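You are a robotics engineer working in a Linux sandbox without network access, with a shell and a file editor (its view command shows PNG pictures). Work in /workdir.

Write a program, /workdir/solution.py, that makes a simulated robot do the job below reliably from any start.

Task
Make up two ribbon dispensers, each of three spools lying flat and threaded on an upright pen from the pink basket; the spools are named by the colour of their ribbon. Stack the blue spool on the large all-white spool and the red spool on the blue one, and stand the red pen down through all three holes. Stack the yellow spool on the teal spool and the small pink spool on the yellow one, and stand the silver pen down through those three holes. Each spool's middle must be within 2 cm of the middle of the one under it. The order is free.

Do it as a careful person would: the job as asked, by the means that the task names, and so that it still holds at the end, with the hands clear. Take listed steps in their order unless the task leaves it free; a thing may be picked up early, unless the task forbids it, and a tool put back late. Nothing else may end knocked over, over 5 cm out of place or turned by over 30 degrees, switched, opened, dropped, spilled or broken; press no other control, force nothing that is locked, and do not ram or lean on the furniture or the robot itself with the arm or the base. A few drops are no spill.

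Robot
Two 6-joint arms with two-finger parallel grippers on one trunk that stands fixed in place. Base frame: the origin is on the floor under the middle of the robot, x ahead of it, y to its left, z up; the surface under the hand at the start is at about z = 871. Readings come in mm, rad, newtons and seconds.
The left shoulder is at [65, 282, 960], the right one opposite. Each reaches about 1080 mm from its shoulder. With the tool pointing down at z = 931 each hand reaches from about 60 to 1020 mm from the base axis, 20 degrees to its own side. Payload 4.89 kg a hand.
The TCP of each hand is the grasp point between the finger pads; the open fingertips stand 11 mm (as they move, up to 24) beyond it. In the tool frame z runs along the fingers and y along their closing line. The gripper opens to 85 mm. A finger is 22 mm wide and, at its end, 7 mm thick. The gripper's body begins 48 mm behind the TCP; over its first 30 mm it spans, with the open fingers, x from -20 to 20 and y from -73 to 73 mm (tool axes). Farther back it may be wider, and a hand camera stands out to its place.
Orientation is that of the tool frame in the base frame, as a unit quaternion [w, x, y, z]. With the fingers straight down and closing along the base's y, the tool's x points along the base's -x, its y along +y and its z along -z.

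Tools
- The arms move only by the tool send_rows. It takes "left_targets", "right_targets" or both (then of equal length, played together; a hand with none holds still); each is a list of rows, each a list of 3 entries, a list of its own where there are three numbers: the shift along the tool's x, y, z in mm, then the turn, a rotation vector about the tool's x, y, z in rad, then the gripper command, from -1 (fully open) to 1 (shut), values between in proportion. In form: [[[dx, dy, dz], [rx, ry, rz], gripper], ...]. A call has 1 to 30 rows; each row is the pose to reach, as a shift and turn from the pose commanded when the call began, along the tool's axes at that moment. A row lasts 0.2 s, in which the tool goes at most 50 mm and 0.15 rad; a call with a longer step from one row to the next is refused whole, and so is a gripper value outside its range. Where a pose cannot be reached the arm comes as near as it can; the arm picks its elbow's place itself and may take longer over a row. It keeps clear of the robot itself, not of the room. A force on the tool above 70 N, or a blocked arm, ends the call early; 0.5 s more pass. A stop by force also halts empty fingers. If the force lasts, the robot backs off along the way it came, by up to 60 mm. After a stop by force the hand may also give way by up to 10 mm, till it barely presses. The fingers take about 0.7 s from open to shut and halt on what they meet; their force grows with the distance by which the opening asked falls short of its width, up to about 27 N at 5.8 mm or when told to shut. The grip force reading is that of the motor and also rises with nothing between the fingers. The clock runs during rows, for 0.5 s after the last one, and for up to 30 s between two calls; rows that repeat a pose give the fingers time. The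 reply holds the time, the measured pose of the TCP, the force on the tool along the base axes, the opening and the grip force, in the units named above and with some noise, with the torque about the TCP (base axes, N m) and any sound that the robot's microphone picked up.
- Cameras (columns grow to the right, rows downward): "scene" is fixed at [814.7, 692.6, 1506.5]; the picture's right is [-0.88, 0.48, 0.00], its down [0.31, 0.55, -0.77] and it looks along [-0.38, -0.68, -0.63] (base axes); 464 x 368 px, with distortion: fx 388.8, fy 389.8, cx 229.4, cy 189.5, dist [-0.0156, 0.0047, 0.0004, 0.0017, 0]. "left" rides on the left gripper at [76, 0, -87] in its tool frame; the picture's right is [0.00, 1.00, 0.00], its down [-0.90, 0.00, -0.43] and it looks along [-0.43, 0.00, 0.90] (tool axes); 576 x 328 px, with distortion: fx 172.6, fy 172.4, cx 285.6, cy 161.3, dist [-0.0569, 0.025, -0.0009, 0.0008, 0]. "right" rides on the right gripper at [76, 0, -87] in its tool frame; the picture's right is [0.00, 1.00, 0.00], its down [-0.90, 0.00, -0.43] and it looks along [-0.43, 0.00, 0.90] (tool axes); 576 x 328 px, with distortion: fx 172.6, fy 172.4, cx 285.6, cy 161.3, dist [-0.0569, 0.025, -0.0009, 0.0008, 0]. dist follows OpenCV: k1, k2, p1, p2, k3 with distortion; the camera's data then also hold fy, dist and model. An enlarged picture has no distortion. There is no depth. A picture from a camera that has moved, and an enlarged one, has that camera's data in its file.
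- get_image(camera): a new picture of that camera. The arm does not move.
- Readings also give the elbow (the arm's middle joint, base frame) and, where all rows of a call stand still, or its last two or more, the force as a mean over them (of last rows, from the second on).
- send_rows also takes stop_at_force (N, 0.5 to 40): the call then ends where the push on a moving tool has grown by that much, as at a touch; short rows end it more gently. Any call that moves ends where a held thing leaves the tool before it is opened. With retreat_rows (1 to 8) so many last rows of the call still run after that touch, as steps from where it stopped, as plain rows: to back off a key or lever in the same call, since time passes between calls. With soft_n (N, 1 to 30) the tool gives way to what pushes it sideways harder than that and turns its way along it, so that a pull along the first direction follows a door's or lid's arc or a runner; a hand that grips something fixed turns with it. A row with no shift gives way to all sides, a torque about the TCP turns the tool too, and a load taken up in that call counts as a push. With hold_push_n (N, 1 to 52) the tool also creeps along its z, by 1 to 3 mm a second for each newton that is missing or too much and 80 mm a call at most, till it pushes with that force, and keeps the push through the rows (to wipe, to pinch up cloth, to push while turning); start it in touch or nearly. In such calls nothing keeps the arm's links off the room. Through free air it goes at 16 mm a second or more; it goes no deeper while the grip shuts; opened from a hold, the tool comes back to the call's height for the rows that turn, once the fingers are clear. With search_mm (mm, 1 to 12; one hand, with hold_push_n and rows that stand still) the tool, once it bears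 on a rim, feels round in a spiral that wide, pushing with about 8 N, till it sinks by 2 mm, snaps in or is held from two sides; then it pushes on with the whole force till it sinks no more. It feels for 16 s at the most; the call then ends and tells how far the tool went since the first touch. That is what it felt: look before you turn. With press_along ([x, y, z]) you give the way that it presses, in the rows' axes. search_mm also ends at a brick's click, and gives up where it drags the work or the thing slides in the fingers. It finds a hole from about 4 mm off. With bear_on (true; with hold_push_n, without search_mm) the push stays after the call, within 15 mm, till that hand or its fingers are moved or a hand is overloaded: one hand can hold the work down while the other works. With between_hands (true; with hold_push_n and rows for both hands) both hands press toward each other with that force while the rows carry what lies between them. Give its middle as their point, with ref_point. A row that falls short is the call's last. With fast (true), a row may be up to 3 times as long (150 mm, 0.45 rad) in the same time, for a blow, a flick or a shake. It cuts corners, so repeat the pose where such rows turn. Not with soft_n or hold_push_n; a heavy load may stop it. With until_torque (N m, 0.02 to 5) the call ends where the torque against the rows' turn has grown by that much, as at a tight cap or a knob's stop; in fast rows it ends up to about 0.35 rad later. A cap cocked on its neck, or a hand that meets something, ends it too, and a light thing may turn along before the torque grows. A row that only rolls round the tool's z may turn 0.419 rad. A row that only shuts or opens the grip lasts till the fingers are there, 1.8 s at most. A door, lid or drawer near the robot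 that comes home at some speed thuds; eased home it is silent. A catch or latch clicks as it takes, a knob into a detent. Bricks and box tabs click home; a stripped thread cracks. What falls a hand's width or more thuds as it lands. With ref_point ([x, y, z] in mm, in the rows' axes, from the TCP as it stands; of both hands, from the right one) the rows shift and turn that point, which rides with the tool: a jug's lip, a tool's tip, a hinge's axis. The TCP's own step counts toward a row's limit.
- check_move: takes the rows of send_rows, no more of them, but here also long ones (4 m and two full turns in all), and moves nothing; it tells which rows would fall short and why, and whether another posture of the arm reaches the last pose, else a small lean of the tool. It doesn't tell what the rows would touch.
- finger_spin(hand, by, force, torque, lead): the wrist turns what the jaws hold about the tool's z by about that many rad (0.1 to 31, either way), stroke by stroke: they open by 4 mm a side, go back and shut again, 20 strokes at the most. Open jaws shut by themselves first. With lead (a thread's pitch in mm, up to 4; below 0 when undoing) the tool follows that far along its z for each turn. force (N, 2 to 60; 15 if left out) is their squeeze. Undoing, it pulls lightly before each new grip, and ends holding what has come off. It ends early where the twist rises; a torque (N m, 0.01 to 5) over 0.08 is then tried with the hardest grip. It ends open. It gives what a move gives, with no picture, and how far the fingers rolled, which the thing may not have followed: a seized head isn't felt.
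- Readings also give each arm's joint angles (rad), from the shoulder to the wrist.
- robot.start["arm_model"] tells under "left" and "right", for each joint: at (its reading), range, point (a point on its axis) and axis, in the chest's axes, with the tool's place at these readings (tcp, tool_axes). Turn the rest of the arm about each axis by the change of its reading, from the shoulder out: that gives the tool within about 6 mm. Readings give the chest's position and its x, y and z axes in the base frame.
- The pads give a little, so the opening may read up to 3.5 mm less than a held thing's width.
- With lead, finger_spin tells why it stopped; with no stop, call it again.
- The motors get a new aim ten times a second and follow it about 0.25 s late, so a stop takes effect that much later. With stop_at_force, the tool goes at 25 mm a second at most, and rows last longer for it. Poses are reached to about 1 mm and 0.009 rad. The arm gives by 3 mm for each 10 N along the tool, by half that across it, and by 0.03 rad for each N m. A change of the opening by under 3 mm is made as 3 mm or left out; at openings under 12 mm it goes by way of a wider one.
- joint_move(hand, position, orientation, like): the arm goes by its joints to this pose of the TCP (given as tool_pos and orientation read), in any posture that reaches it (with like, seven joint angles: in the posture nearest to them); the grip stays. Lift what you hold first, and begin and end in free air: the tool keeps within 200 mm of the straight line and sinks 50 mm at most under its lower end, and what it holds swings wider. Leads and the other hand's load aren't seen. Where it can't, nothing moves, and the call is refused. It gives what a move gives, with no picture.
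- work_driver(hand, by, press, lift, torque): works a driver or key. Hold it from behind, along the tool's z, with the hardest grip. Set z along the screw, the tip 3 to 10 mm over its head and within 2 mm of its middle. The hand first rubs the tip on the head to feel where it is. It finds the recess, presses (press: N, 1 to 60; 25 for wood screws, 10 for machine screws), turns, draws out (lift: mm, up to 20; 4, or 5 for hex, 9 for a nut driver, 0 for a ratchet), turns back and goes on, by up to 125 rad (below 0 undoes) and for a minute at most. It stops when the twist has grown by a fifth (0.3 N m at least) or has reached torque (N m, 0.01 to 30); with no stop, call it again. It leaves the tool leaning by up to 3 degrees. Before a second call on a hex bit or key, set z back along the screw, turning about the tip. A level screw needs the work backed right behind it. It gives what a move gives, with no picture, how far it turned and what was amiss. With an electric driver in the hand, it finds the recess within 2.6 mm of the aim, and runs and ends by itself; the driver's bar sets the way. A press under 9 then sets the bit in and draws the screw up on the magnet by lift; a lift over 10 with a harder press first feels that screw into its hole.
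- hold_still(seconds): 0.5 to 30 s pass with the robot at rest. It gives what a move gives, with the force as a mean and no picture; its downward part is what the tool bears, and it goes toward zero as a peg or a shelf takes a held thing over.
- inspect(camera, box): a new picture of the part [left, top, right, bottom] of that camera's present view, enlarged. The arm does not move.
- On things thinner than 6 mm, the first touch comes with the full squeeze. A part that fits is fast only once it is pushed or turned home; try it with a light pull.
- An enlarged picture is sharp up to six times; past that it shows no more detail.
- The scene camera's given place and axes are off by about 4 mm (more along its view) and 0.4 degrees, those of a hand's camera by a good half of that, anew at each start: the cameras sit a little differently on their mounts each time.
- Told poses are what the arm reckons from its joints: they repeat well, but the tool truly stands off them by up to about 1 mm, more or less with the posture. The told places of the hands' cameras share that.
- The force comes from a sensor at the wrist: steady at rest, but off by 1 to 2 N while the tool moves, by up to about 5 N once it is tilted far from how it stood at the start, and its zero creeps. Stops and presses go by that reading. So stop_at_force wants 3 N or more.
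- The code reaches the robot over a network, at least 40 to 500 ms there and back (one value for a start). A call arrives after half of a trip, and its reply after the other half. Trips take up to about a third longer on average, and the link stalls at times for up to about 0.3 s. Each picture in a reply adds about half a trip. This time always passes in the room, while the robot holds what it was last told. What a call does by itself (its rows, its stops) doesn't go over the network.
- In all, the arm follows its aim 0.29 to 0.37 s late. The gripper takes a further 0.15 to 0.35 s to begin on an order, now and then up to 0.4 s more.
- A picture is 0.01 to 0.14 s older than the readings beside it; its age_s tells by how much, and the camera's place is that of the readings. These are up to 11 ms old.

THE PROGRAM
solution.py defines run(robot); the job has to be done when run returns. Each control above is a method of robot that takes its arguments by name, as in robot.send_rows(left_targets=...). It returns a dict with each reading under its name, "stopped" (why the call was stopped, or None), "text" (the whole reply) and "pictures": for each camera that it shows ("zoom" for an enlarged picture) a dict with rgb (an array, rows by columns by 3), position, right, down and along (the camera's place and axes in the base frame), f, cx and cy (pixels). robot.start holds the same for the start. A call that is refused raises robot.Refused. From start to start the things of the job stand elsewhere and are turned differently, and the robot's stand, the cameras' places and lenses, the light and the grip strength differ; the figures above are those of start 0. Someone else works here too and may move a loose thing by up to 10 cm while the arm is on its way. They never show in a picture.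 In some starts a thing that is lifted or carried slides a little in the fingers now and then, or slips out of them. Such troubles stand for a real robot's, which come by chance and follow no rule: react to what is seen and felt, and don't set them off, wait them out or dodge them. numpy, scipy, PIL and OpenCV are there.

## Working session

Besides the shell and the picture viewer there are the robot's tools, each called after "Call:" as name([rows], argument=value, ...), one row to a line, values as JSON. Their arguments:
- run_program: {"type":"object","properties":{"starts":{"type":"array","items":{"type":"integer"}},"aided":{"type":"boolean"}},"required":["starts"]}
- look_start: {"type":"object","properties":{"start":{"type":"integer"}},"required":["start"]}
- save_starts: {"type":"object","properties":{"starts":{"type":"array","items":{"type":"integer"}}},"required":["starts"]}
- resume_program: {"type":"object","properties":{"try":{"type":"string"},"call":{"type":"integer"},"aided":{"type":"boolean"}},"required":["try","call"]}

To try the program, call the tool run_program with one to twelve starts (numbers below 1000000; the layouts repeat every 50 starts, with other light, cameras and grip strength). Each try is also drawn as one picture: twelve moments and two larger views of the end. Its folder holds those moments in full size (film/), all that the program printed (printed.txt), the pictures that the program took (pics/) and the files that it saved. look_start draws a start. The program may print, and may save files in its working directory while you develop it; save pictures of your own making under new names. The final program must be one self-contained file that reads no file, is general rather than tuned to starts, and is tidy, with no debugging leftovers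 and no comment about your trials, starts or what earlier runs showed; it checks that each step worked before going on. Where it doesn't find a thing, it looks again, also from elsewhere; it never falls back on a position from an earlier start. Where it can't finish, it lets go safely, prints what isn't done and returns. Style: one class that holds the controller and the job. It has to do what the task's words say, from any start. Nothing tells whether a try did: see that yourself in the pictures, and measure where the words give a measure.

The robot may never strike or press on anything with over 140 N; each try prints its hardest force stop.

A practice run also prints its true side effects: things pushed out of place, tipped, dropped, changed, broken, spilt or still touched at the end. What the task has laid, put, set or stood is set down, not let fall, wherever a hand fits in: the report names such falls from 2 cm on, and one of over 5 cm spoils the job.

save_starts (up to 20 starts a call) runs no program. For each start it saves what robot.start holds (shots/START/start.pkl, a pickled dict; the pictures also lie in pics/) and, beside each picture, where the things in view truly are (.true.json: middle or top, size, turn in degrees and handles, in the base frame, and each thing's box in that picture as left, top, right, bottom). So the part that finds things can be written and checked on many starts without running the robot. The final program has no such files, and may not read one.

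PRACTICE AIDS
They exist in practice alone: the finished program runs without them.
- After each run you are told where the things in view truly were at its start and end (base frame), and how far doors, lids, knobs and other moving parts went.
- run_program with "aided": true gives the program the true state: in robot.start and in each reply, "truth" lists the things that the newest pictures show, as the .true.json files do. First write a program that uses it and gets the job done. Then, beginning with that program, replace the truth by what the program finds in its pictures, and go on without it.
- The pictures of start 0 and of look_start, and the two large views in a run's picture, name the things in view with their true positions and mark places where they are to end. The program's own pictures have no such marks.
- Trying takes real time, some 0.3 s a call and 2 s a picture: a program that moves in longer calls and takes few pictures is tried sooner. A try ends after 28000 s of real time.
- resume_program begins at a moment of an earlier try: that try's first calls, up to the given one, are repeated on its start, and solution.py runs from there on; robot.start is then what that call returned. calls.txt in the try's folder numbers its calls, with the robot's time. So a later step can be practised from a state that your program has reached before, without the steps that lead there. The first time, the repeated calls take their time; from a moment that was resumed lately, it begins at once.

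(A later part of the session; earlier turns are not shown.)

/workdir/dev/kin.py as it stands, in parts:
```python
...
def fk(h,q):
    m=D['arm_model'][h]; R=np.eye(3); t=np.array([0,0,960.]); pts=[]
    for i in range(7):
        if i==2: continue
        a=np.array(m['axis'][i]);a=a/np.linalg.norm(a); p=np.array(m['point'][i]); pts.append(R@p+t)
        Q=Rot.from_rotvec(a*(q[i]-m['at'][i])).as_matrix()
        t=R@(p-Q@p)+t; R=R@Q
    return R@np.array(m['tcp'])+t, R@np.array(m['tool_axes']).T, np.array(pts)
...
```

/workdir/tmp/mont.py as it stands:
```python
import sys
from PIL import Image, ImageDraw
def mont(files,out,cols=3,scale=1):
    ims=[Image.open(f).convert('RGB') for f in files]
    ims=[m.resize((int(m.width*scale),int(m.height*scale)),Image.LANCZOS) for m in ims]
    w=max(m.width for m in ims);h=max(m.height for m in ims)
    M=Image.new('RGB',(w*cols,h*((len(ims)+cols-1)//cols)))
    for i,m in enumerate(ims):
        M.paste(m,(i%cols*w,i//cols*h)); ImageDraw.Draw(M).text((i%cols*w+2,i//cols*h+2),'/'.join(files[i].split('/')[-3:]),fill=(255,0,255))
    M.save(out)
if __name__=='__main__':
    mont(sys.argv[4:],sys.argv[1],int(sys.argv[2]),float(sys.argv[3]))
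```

View /workdir/tmp/a.png

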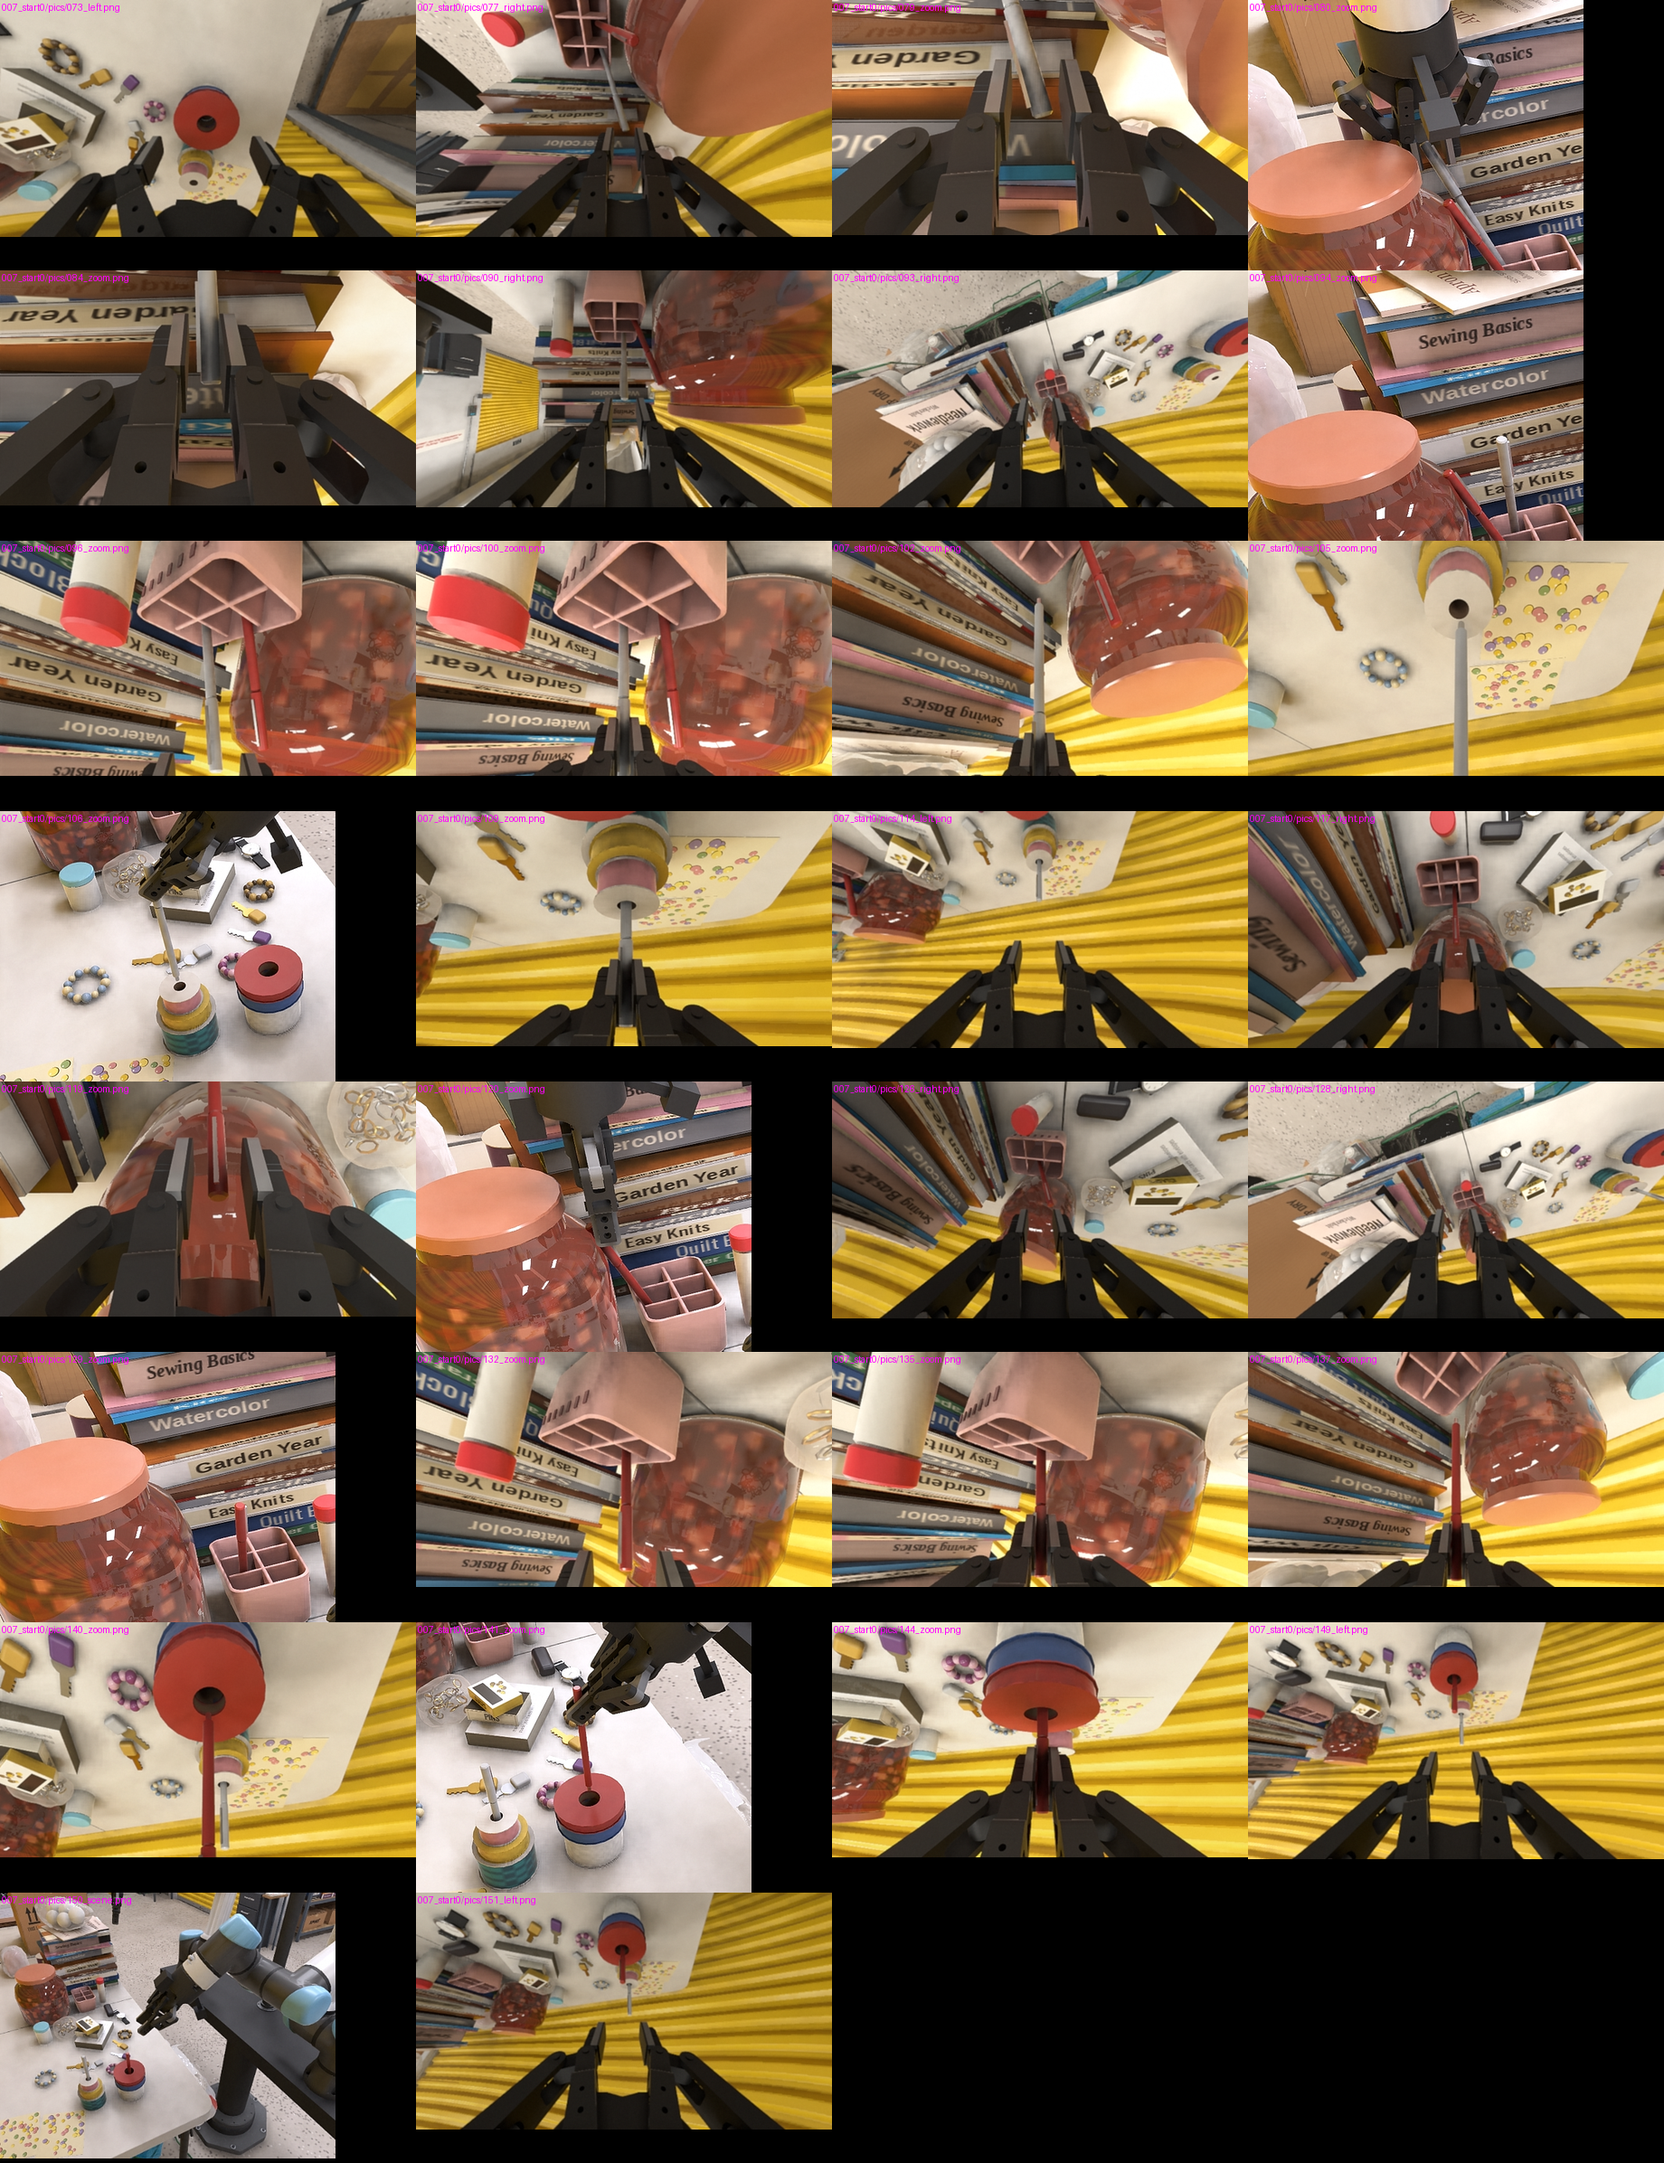

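```bash
cd /workdir; cat > tmp/t.py <<'E'
import pickle,sys,numpy as np
sys.path.insert(0,'dev')
from clear import *
for tag,c,st,r in pickle.load(open('runs/007_start0/out.pkl','rb')):
    b=[(t['centre'],t['yaw']) for t in r['truth'] if 'foam' in t['name']]
    k=[(t['centre'],t['yaw']) for t in r['truth'] if 'basket' in t['name']]
    if st['time_s']>90: print(st['time_s'],tag,c,b,k,st['right_joint angles'],fk('right',st['right_joint angles'])[2][3].round())
E
python3 tmp/t.py; ls runs/007_start0/film; python3 tmp/mont.py tmp/a.png 3 1 runs/007_start0/film/0[5-9]* runs/007_start0/film/1*
```

```text
96.0 pre pinch right [] [([645.0, -290.0, 900.0], -92.0)] [0.028, 0.375, 0.0, 1.339, 1.707, 1.92, 1.602] [ 603. -398. 1300.]
98.5 pinch right [] [([645.0, -290.0, 900.0], -92.0)] [0.007, 0.386, 0.0, 1.424, 1.81, 1.92, 1.58] [ 601. -409. 1261.]
98.5  scene [] [([645.0, -290.0, 900.0], -92.0)] [0.007, 0.386, 0.0, 1.424, 1.81, 1.92, 1.58] [ 601. -409. 1261.]
102.8 forked right [] [([645.0, -290.0, 900.0], -92.0)] [0.007, 0.291, 0.0, 1.553, 1.845, 1.92, 1.58] [ 559. -409. 1261.]
111.5 released right [] [([645.0, -291.0, 900.0], -92.0)] [0.408, 0.604, 0.0, 1.166, 1.173, 2.491, 2.278] [ 631. -165. 1232.]
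115.1 releaned right [([610.0, -526.0, 1162.0], -64.0)] [] [0.051, -0.239, 0.0, 1.682, 1.607, 1.635, 0.393] [ 347. -398. 1423.]
115.1  scene [([610.0, -526.0, 1162.0], -64.0)] [] [0.051, -0.239, 0.0, 1.682, 1.607, 1.635, 0.393] [ 347. -398. 1423.]
120.2 pre left [] [([645.0, -291.0, 900.0], -92.0)] [0.051, -0.239, 0.0, 1.682, 1.607, 1.635, 0.394] [ 347. -398. 1423.]
124.8 held left [] [([645.0, -291.0, 900.0], -92.0)] [0.051, -0.239, 0.0, 1.682, 1.607, 1.635, 0.394] [ 347. -398. 1423.]
128.6 lifted left [([610.0, -526.0, 1162.0], -64.0)] [] [0.051, -0.239, 0.0, 1.682, 1.607, 1.635, 0.394] [ 347. -398. 1423.]
134.3 hover left [([610.0, -526.0, 1162.0], -64.0)] [] [0.051, -0.237, 0.0, 1.682, 1.607, 1.635, 0.394] [ 348. -398. 1422.]
134.3  scene [([610.0, -526.0, 1162.0], -64.0)] [] [0.051, -0.237, 0.0, 1.682, 1.607, 1.635, 0.394] [ 348. -398. 1422.]
141.3 in left [] [] [0.051, -0.239, 0.0, 1.682, 1.607, 1.635, 0.394] [ 347. -398. 1423.]
146.7 done left [([610.0, -526.0, 1162.0], -64.0)] [] [0.051, -0.237, 0.0, 1.682, 1.607, 1.635, 0.394] [ 348. -398. 1422.]
149.5 pre pinch right [] [([646.0, -288.0, 900.0], -91.0)] [0.042, 0.347, 0.0, 1.368, 1.745, 1.637, 0.169] [ 592. -391. 1303.]
152.4 pinch right [] [([646.0, -288.0, 900.0], -91.0)] [0.038, 0.365, 0.0, 1.442, 1.836, 1.637, 0.168] [ 592. -393. 1265.]
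152.4  scene [] [([646.0, -288.0, 900.0], -91.0)] [0.038, 0.365, 0.0, 1.442, 1.836, 1.637, 0.168] [ 592. -393. 1265.]
160.3 released right [] [([646.0, -288.0, 900.0], -91.0)] [0.241, 0.147, 0.0, 1.765, 2.232, 1.96, 0.202] [ 477. -310. 1249.]
162.9 releaned right [([610.0, -526.0, 1162.0], -64.0)] [] [0.052, -0.239, 0.0, 1.684, 1.609, 1.639, 0.396] [ 348. -398. 1422.]
162.9  scene [([610.0, -526.0, 1162.0], -64.0)] [] [0.052, -0.239, 0.0, 1.684, 1.609, 1.639, 0.396] [ 348. -398. 1422.]
167.1 pre left [] [([646.0, -288.0, 900.0], -91.0)] [0.052, -0.237, 0.0, 1.684, 1.609, 1.639, 0.396] [ 348. -398. 1421.]
171.8 held left [] [([646.0, -289.0, 900.0], -91.0)] [0.052, -0.237, 0.0, 1.684, 1.609, 1.641, 0.396] [ 348. -398. 1421.]
175.8 lifted left [] [([645.0, -283.0, 900.0], -91.0)] [0.052, -0.237, 0.0, 1.684, 1.609, 1.641, 0.396] [ 348. -398. 1421.]
181.4 hover left [([610.0, -526.0, 1162.0], -64.0)] [] [0.052, -0.237, 0.0, 1.684, 1.609, 1.641, 0.396] [ 348. -398. 1421.]
181.4  scene [([610.0, -526.0, 1162.0], -64.0)] [] [0.052, -0.237, 0.0, 1.684, 1.609, 1.641, 0.396] [ 348. -398. 1421.]
188.2 in left [] [] [0.052, -0.237, 0.0, 1.684, 1.609, 1.641, 0.396] [ 348. -398. 1421.]
193.8 done left [([610.0, -526.0, 1162.0], -64.0)] [] [0.052, -0.237, 0.0, 1.684, 1.609, 1.641, 0.396] [ 348. -398. 1421.]
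193.8  scene [([610.0, -526.0, 1162.0], -64.0)] [] [0.052, -0.237, 0.0, 1.684, 1.609, 1.641, 0.396] [ 348. -398. 1421.]
193.8  left [([610.0, -526.0, 1162.0], -64.0)] [] [0.052, -0.237, 0.0, 1.684, 1.609, 1.641, 0.396] [ 348. -398. 1421.]
00_0s.png
01_18s.png
02_32s.png
03_50s.png
04_62s.png
05_82s.png
06_96s.png
07_115s.png
08_134s.png
09_159s.png
10_181s.png
11_195s.png
```

```bash
cd /workdir; ls; ls dev tmp runs; cat dev/aided.py
```

```text
dev
pics
runs
shots
solution.py
start0
tmp
dev:
aided.py
base.py
clear.py
clear2.py
clear3.py
e1.py
e2.py
e3.py
kin.py

runs:
003_start0
004_start0
005_start0
006_start0
007_start0

tmp:
a.png
b.png
g.py
g2.py
g3.py
g4.py
m_left.png
m_right.png
m_scene.png
mont.py
r.txt
s.txt
s0.txt
s1.txt
t.py
tab.py
tab2.py
import numpy as np, pickle, time
from scipy.spatial.transform import Rotation as Rot
np.set_printoptions(precision=2,suppress=True,linewidth=200)
def rv(v): return Rot.from_rotvec(v).as_matrix()
def rz(a): return Rot.from_euler('z',a,degrees=True).as_matrix()
def ry(a): return Rot.from_euler('y',a,degrees=True).as_matrix()
def rx(a): return Rot.from_euler('x',a,degrees=True).as_matrix()
def down(yaw=0,tilt=0): return rz(yaw)@ry(-tilt)@np.diag([-1,1,-1.])
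def ext(w): return 11.3+np.sqrt(57.15**2-(w/2-5.7)**2)-43.7
def unit(v): return np.array(v)/np.linalg.norm(v)
def dirv(t,a): t,a=np.radians([t,a]); return np.array([np.sin(t)*np.cos(a),np.sin(t)*np.sin(a),np.cos(t)])
def swing(a,b):
    c=np.cross(a,b); n=np.linalg.norm(c)
    return np.eye(3) if n<1e-9 else rv(c/n*np.arctan2(n,a@b))
Z=np.array([0,0,1.])
SP={'pink':(48,24),'yellow':(62,20),'teal':(72,45),'white':(76,50),'red':(84,14),'blue':(84,20)}
L,R_='left','right'
class B:
    def __init__(s,robot):
        s.robot=robot; s.r=robot.start; s.g={'left':-1,'right':-1}; s.out=[]; s.aim={h:s.pose(h) for h in s.g}; s.sp={}; s.pens={}
    def pose(s,h):
        q=s.r[h+'_orientation']
        return np.array(s.r[h+'_tool_pos'],float),Rot.from_quat([q[1],q[2],q[3],q[0]]).as_matrix()
    def go(s,h,*st,pace=40,**k):
        p0,R0=s.aim[h]; path=[]
        for p,R in st:
            p=p0 if p is None else np.array(p,float); R=R0 if R is None else R
            w=Rot.from_matrix(R0.T@R).as_rotvec(); n=int(max(np.linalg.norm(p-p0)/pace,np.linalg.norm(w)/min(.14,pace/200)))+1
            path+=[(p0+(p-p0)*(i+1)/n,R0@rv(w*(i+1)/n)) for i in range(n)]; p0,R0=p,R
        if not k: path+=[path[-1]]*2
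        while path:
            part,path=path[:30],path[30:]; p0,R0=s.aim[h]
            rows=[[list(R0.T@(p-p0)),list(Rot.from_matrix(R0.T@R).as_rotvec()),s.g[h]] for p,R in part]
            s.r=r=s.robot.send_rows(**{h+'_targets':rows},**k)
            p,R=s.pose(h); e=p-part[-1][0]; ew=Rot.from_matrix(R@part[-1][1].T).as_rotvec()*1000
            extra=[l for l in r['text'].split('\n') if not l.startswith(('left','right','chest','time_s','stopped'))]
            print(f"{r['time_s']:.1f}",h,p,'e',e,ew.round(),'F',r[h+'_ft_force'],'w',r[h+'_grip_width'],r[h+'_gripper_force'],(r['stopped'] or '')[:150],extra or '')
            if r['stopped'] or np.linalg.norm(e)>4:
                s.aim[h]=(p,R); return r['stopped'] or 'short'
            s.aim[h]=part[-1]
    def up(s,h,dz,**k): return s.go(h,(s.aim[h][0]+[0,0,dz],None),**k)
    def grip(s,h,w):
        s.g[h]=float(np.clip(1-2*w/85,-1,1))
        s.r=r=s.robot.send_rows(**{h+'_targets':[[[0,0,0],[0,0,0],s.g[h]]]})
        print(f"{r['time_s']:.1f}",h,'grip',w,'->',r[h+'_grip_width'],r[h+'_gripper_force'],'F',r[h+'_ft_force'],r['stopped'] or '')
        return r[h+'_grip_width']
    def pic(s,c,tag=''):
        r=s.robot.get_image(camera=c); s.out.append((tag,c,dict(s.r),r)); s.note(r); return r
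    def note(s,r):
        for t in r.get('truth') or []:
            key=None
            if t['name']=='ribbon spool': key=[n for n,v in SP.items() if v==(t['size'][0],t['size'][2])][0]; D=s.sp
            if t['name']=='pen': key='red pen' if t['size'][2]==150 else 'silver pen'; D=s.pens
            if key:
                c=np.array(t['centre'])
                if key in D and np.linalg.norm(D[key]-c)>2.5: print('   CHANGED',key,D[key],'->',c,'tilt',t['tilt'])
                D[key]=c
    def zoom(s,c,P,half,tag=''):
        k=s.robot.start['pictures'][c]
        if c=='scene': o=k['position']; A=np.array([k['right'],k['down'],k['along']])
        else: p,R=s.pose(c); o=p+R@[75.7,0,-86.7]; A=np.array([[0,1,0],[-.902,0,-.432],[-.432,0,.902]])@R.T
        q=A@(np.array(P)-o); u=k['cx']+k['f']*q[0]/q[2]; v=k['cy']+k['f']*q[1]/q[2]; r=half*k['f']/q[2]
        H,W=k['rgb'].shape[:2]
        box=[int(np.clip(u-r,0,W-20)),int(np.clip(v-r,0,H-20)),int(np.clip(u+r,20,W)),int(np.clip(v+r,20,H))]
        r=s.robot.inspect(camera=c,box=box); s.out.append((tag,c,dict(s.r),r)); s.note(r); return r
    def yaw_for(s,name,at,tipz):
        best=[]
        for yaw in range(-90,91,10):
            w=min(85,SP[name][0]+16); h=w/2; pts=[]
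            for sg in(1,-1):
                for x in(-11,11): pts+=[(x,sg*(h+12),0),(x*1.5,sg*(h+37),40),(x*1.7,sg*75,70)]
            pts+=[(x,y,93) for x in(-53,70,100) for y in(-15,15)]
            P=np.array(pts,float); P[:,2]*=-1; P=P@down(yaw).T+[at[0],at[1],tipz]; cl=25
            for n,c in list(s.sp.items())+[('ring',np.array([669,101,877])+s.off)]:
                D,H=SP.get(n,(54,16))
                if np.linalg.norm(c[:2]-at[:2])<15: continue
                cl=min(cl,np.maximum(np.linalg.norm(P[:,:2]-c[:2],axis=1)-D/2,P[:,2]-c[2]-H/2).min())
            best.append((cl-abs(yaw)*.01,yaw))
        print('yaw',max(best)); return max(best)[1]
    def stack(s,name,on):
        D,H=SP[name]
        for attempt in range(4):
            c=s.sp[name]; yaw=s.yaw_for(name,c,873); R=down(yaw); w=min(85,D+16)
            s.g[L]=1-2*w/85
            s.go(L,([*s.aim[L][0][:2],1010],None),([*c[:2],1010],R),([*c[:2],c[2]+H/2+45],R)); s.pic(L,'pre')
            if np.linalg.norm(s.sp[name]-c)>2.5: continue
            foot=c[2]-H/2; z=foot+2.5+ext(D)
            if D>80:
                y=R[:,1]; A=np.array([0,42.6,ext(85)]); Rt=R@rx(8)
                tip=np.array([*c[:2],foot+H-10])+y*45.5
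                s.go(L,(tip+Z*20-Rt@A,Rt))
                stop=s.go(L,(tip-Rt@A,Rt),(tip-y*5-Rt@A,Rt),(tip-y*6.5-R@A,R),(np.r_[(tip-y*6.5-R@A)[:2],z],R),stop_at_force=5,pace=5)
            else:
                s.go(L,([*c[:2],foot+H+5+ext(w)],R)); stop=s.go(L,([*c[:2],z],R),stop_at_force=5)
            if stop: s.up(L,60); s.pic(L); continue
            if s.grip(L,0)<D*.9: s.grip(L,w); s.up(L,60); s.pic(L); continue
            s.pic(L,'held'); rel=s.sp[name]-s.aim[L][0]
            t=s.sp[on]; top=t[2]+SP[on][1]/2
            zc=max([top]+[v[2]+SP[n][1]/2 for n,v in s.sp.items()])+12+z-foot
            stop=s.go(L,([*s.aim[L][0][:2],zc],None),pace=25) or s.go(L,([*(t-rel)[:2],zc],None),pace=25)
            s.pic(L,'carried'); print('rel',rel,s.sp[name]-s.aim[L][0])
            if s.r['left_grip_width']<D*.9 or stop: print('LOST',name); s.pic('scene'); s.grip(L,w); s.go(L,([*s.aim[L][0][:2],1030],None)); s.pic(L,'lost'); continue
            rel=s.sp[name]-s.aim[L][0]; t=s.sp[on]
            s.go(L,([*(t-rel)[:2],zc],None),([*(t-rel)[:2],top+H/2-rel[2]+6],None),pace=20)
            s.up(L,-12,stop_at_force=4); s.grip(L,w); s.up(L,50,pace=15); s.pic(L,'placed')
            e=s.sp[name]-s.sp[on]; print('placed',name,e)
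            if np.linalg.norm(e[:2])<4: return True
    def relean(s,name):
        off=s.off
        if name=='red pen': c,d,Ln,cell=np.array([682,-282,947.])+off,dirv(20,3),150,np.array([664,-290,902.])+off
        else: c,d,Ln,cell=np.array([681,-346,952.])+off,dirv(28,-53.7),170,np.array([663,-323,902.])+off
        top=c+d*Ln/2; foot=c-d*Ln/2
        if name=='red pen':
            R=swing(Z,d)@down(-8,22); n=unit(R[:,2]-d*(R[:,2]@d)); p=top-d*17+n*5-R@[-11,0,ext(9)]
        else:
            R=down(-90,20); p=top-d*16-R[:,2]*ext(9)+R[:,2]*3
        s.g[R_]=1-2*22/85
        s.go(R_,(p+[-40,40,90],R),(p-R[:,2]*40,R)); s.pic(R_,'pre pinch')
        s.go(R_,(p,R),stop_at_force=4); s.zoom(R_,top,50,'pinch'); s.zoom('scene',top,120)
        if name!='red pen':
            s.grip(R_,14); y=R[:,1]; d2=unit(d-y*(d@y)); foot2=foot+y*((cell-foot)@y); sh=foot2+d2*Ln-top
            s.go(R_,(p+y*(sh@y),R),pace=8); d=d2; foot=foot2; s.zoom(R_,top+sh,50,'forked')
        s.grip(R_,0); p,R=s.aim[R_]; piv=foot+d*28; d1=dirv(17,90); path=[]
        for f in (.33,.66,1):
            Q=swing(d,unit(d+(d1-d)*f)); path.append((piv+(cell+Z*2-piv)*f+Z*2*(f<1)+Q@(p-piv),Q@R))
        s.go(R_,*path,pace=10); s.grip(R_,25); p,R=s.aim[R_]; s.go(R_,(p-R[:,2]*50,R)); s.pic(R_,'released')
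        s.go(R_,(np.array([480,-280,1200])+off,down(-20,10))); s.pic(R_,'releaned'); s.zoom('scene',top,120)
        return cell
    def pen(s,name,cell,on):
        Ln=150 if name=='red pen' else 170
        c=s.pens[name]; d=unit(c-cell); print('pen',c,d); gam=45
        R=swing(Z,d)@down(-50,gam); g=c+d*(Ln/2-24); p=g-R[:,2]*(ext(9)-13)
        s.g[L]=1-2*35/85
        s.go(L,([*s.aim[L][0][:2],1120],None),(p-R[:,2]*90+Z*30,R),(p-R[:,2]*50,R)); s.zoom(L,c,90,'pre')
        s.go(L,(p,R),stop_at_force=5); s.grip(L,0); s.zoom(L,c,90,'held')
        Q=swing(d,Z); p=cell+Z*3+Q@(p-cell); R=Q@R
        stop=s.go(L,(p,R),(p+Z*100,R),pace=15)
        s.zoom(L,cell+Z*140,100,'lifted'); rel=s.pens[name]-s.aim[L][0]; print('rel',R.T@rel)
        t=s.sp[on]; yaw=np.degrees(np.arctan2(t[1]-420,t[0]-60)); R2=down(yaw,gam); rel=R2@R.T@rel
        top=t[2]+SP[on][1]/2; hov=np.array([*t[:2],top+12+Ln/2])-rel
        stop=stop or s.go(L,([hov[0]-20,hov[1]-110,hov[2]+5],R2),(hov,R2),pace=25)
        s.zoom(L,[*t[:2],top+40],80,'hover'); s.zoom('scene',[*t[:2],top+60],150)
        if stop or s.r['left_grip_width']<5: print('LOST',name); s.pic('scene'); s.grip(L,50); s.go(L,([560,330,1150],down(0))); s.pic(L); return
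        print('rel',R2.T@(s.pens[name]-s.aim[L][0]))
        e=t-s.pens[name]; s.go(L,(hov+[e[0],e[1],0],R2))
        s.up(L,-(top+16-871),stop_at_force=4); s.zoom(L,[*t[:2],top+20],80,'in')
        s.grip(L,35); p,R=s.aim[L]; s.go(L,(p-R[:,2]*60,R),pace=15); s.up(L,70); s.pic(L,'done'); print('pen end',s.pens[name],t)
def run(robot):
    s=B(robot); s.note(robot.start)
    s.go(L,([620,220,1130],down(0))); s.pic(L); s.pic(R_)
    s.off=s.pens['red pen']-[682,-282,947]
    for a,b in(('yellow','teal'),('blue','white'),('pink','yellow'),('red','blue')): s.stack(a,b)
    s.go(L,([*s.aim[L][0][:2],1120],None),([560,330,1150],down(0)))
    for name,on in(('silver pen','pink'),('red pen','red')):
        s.pen(name,s.relean(name),on)
    s.pic('scene'); s.pic(L)
    pickle.dump(s.out,open('out.pkl','wb'))
```

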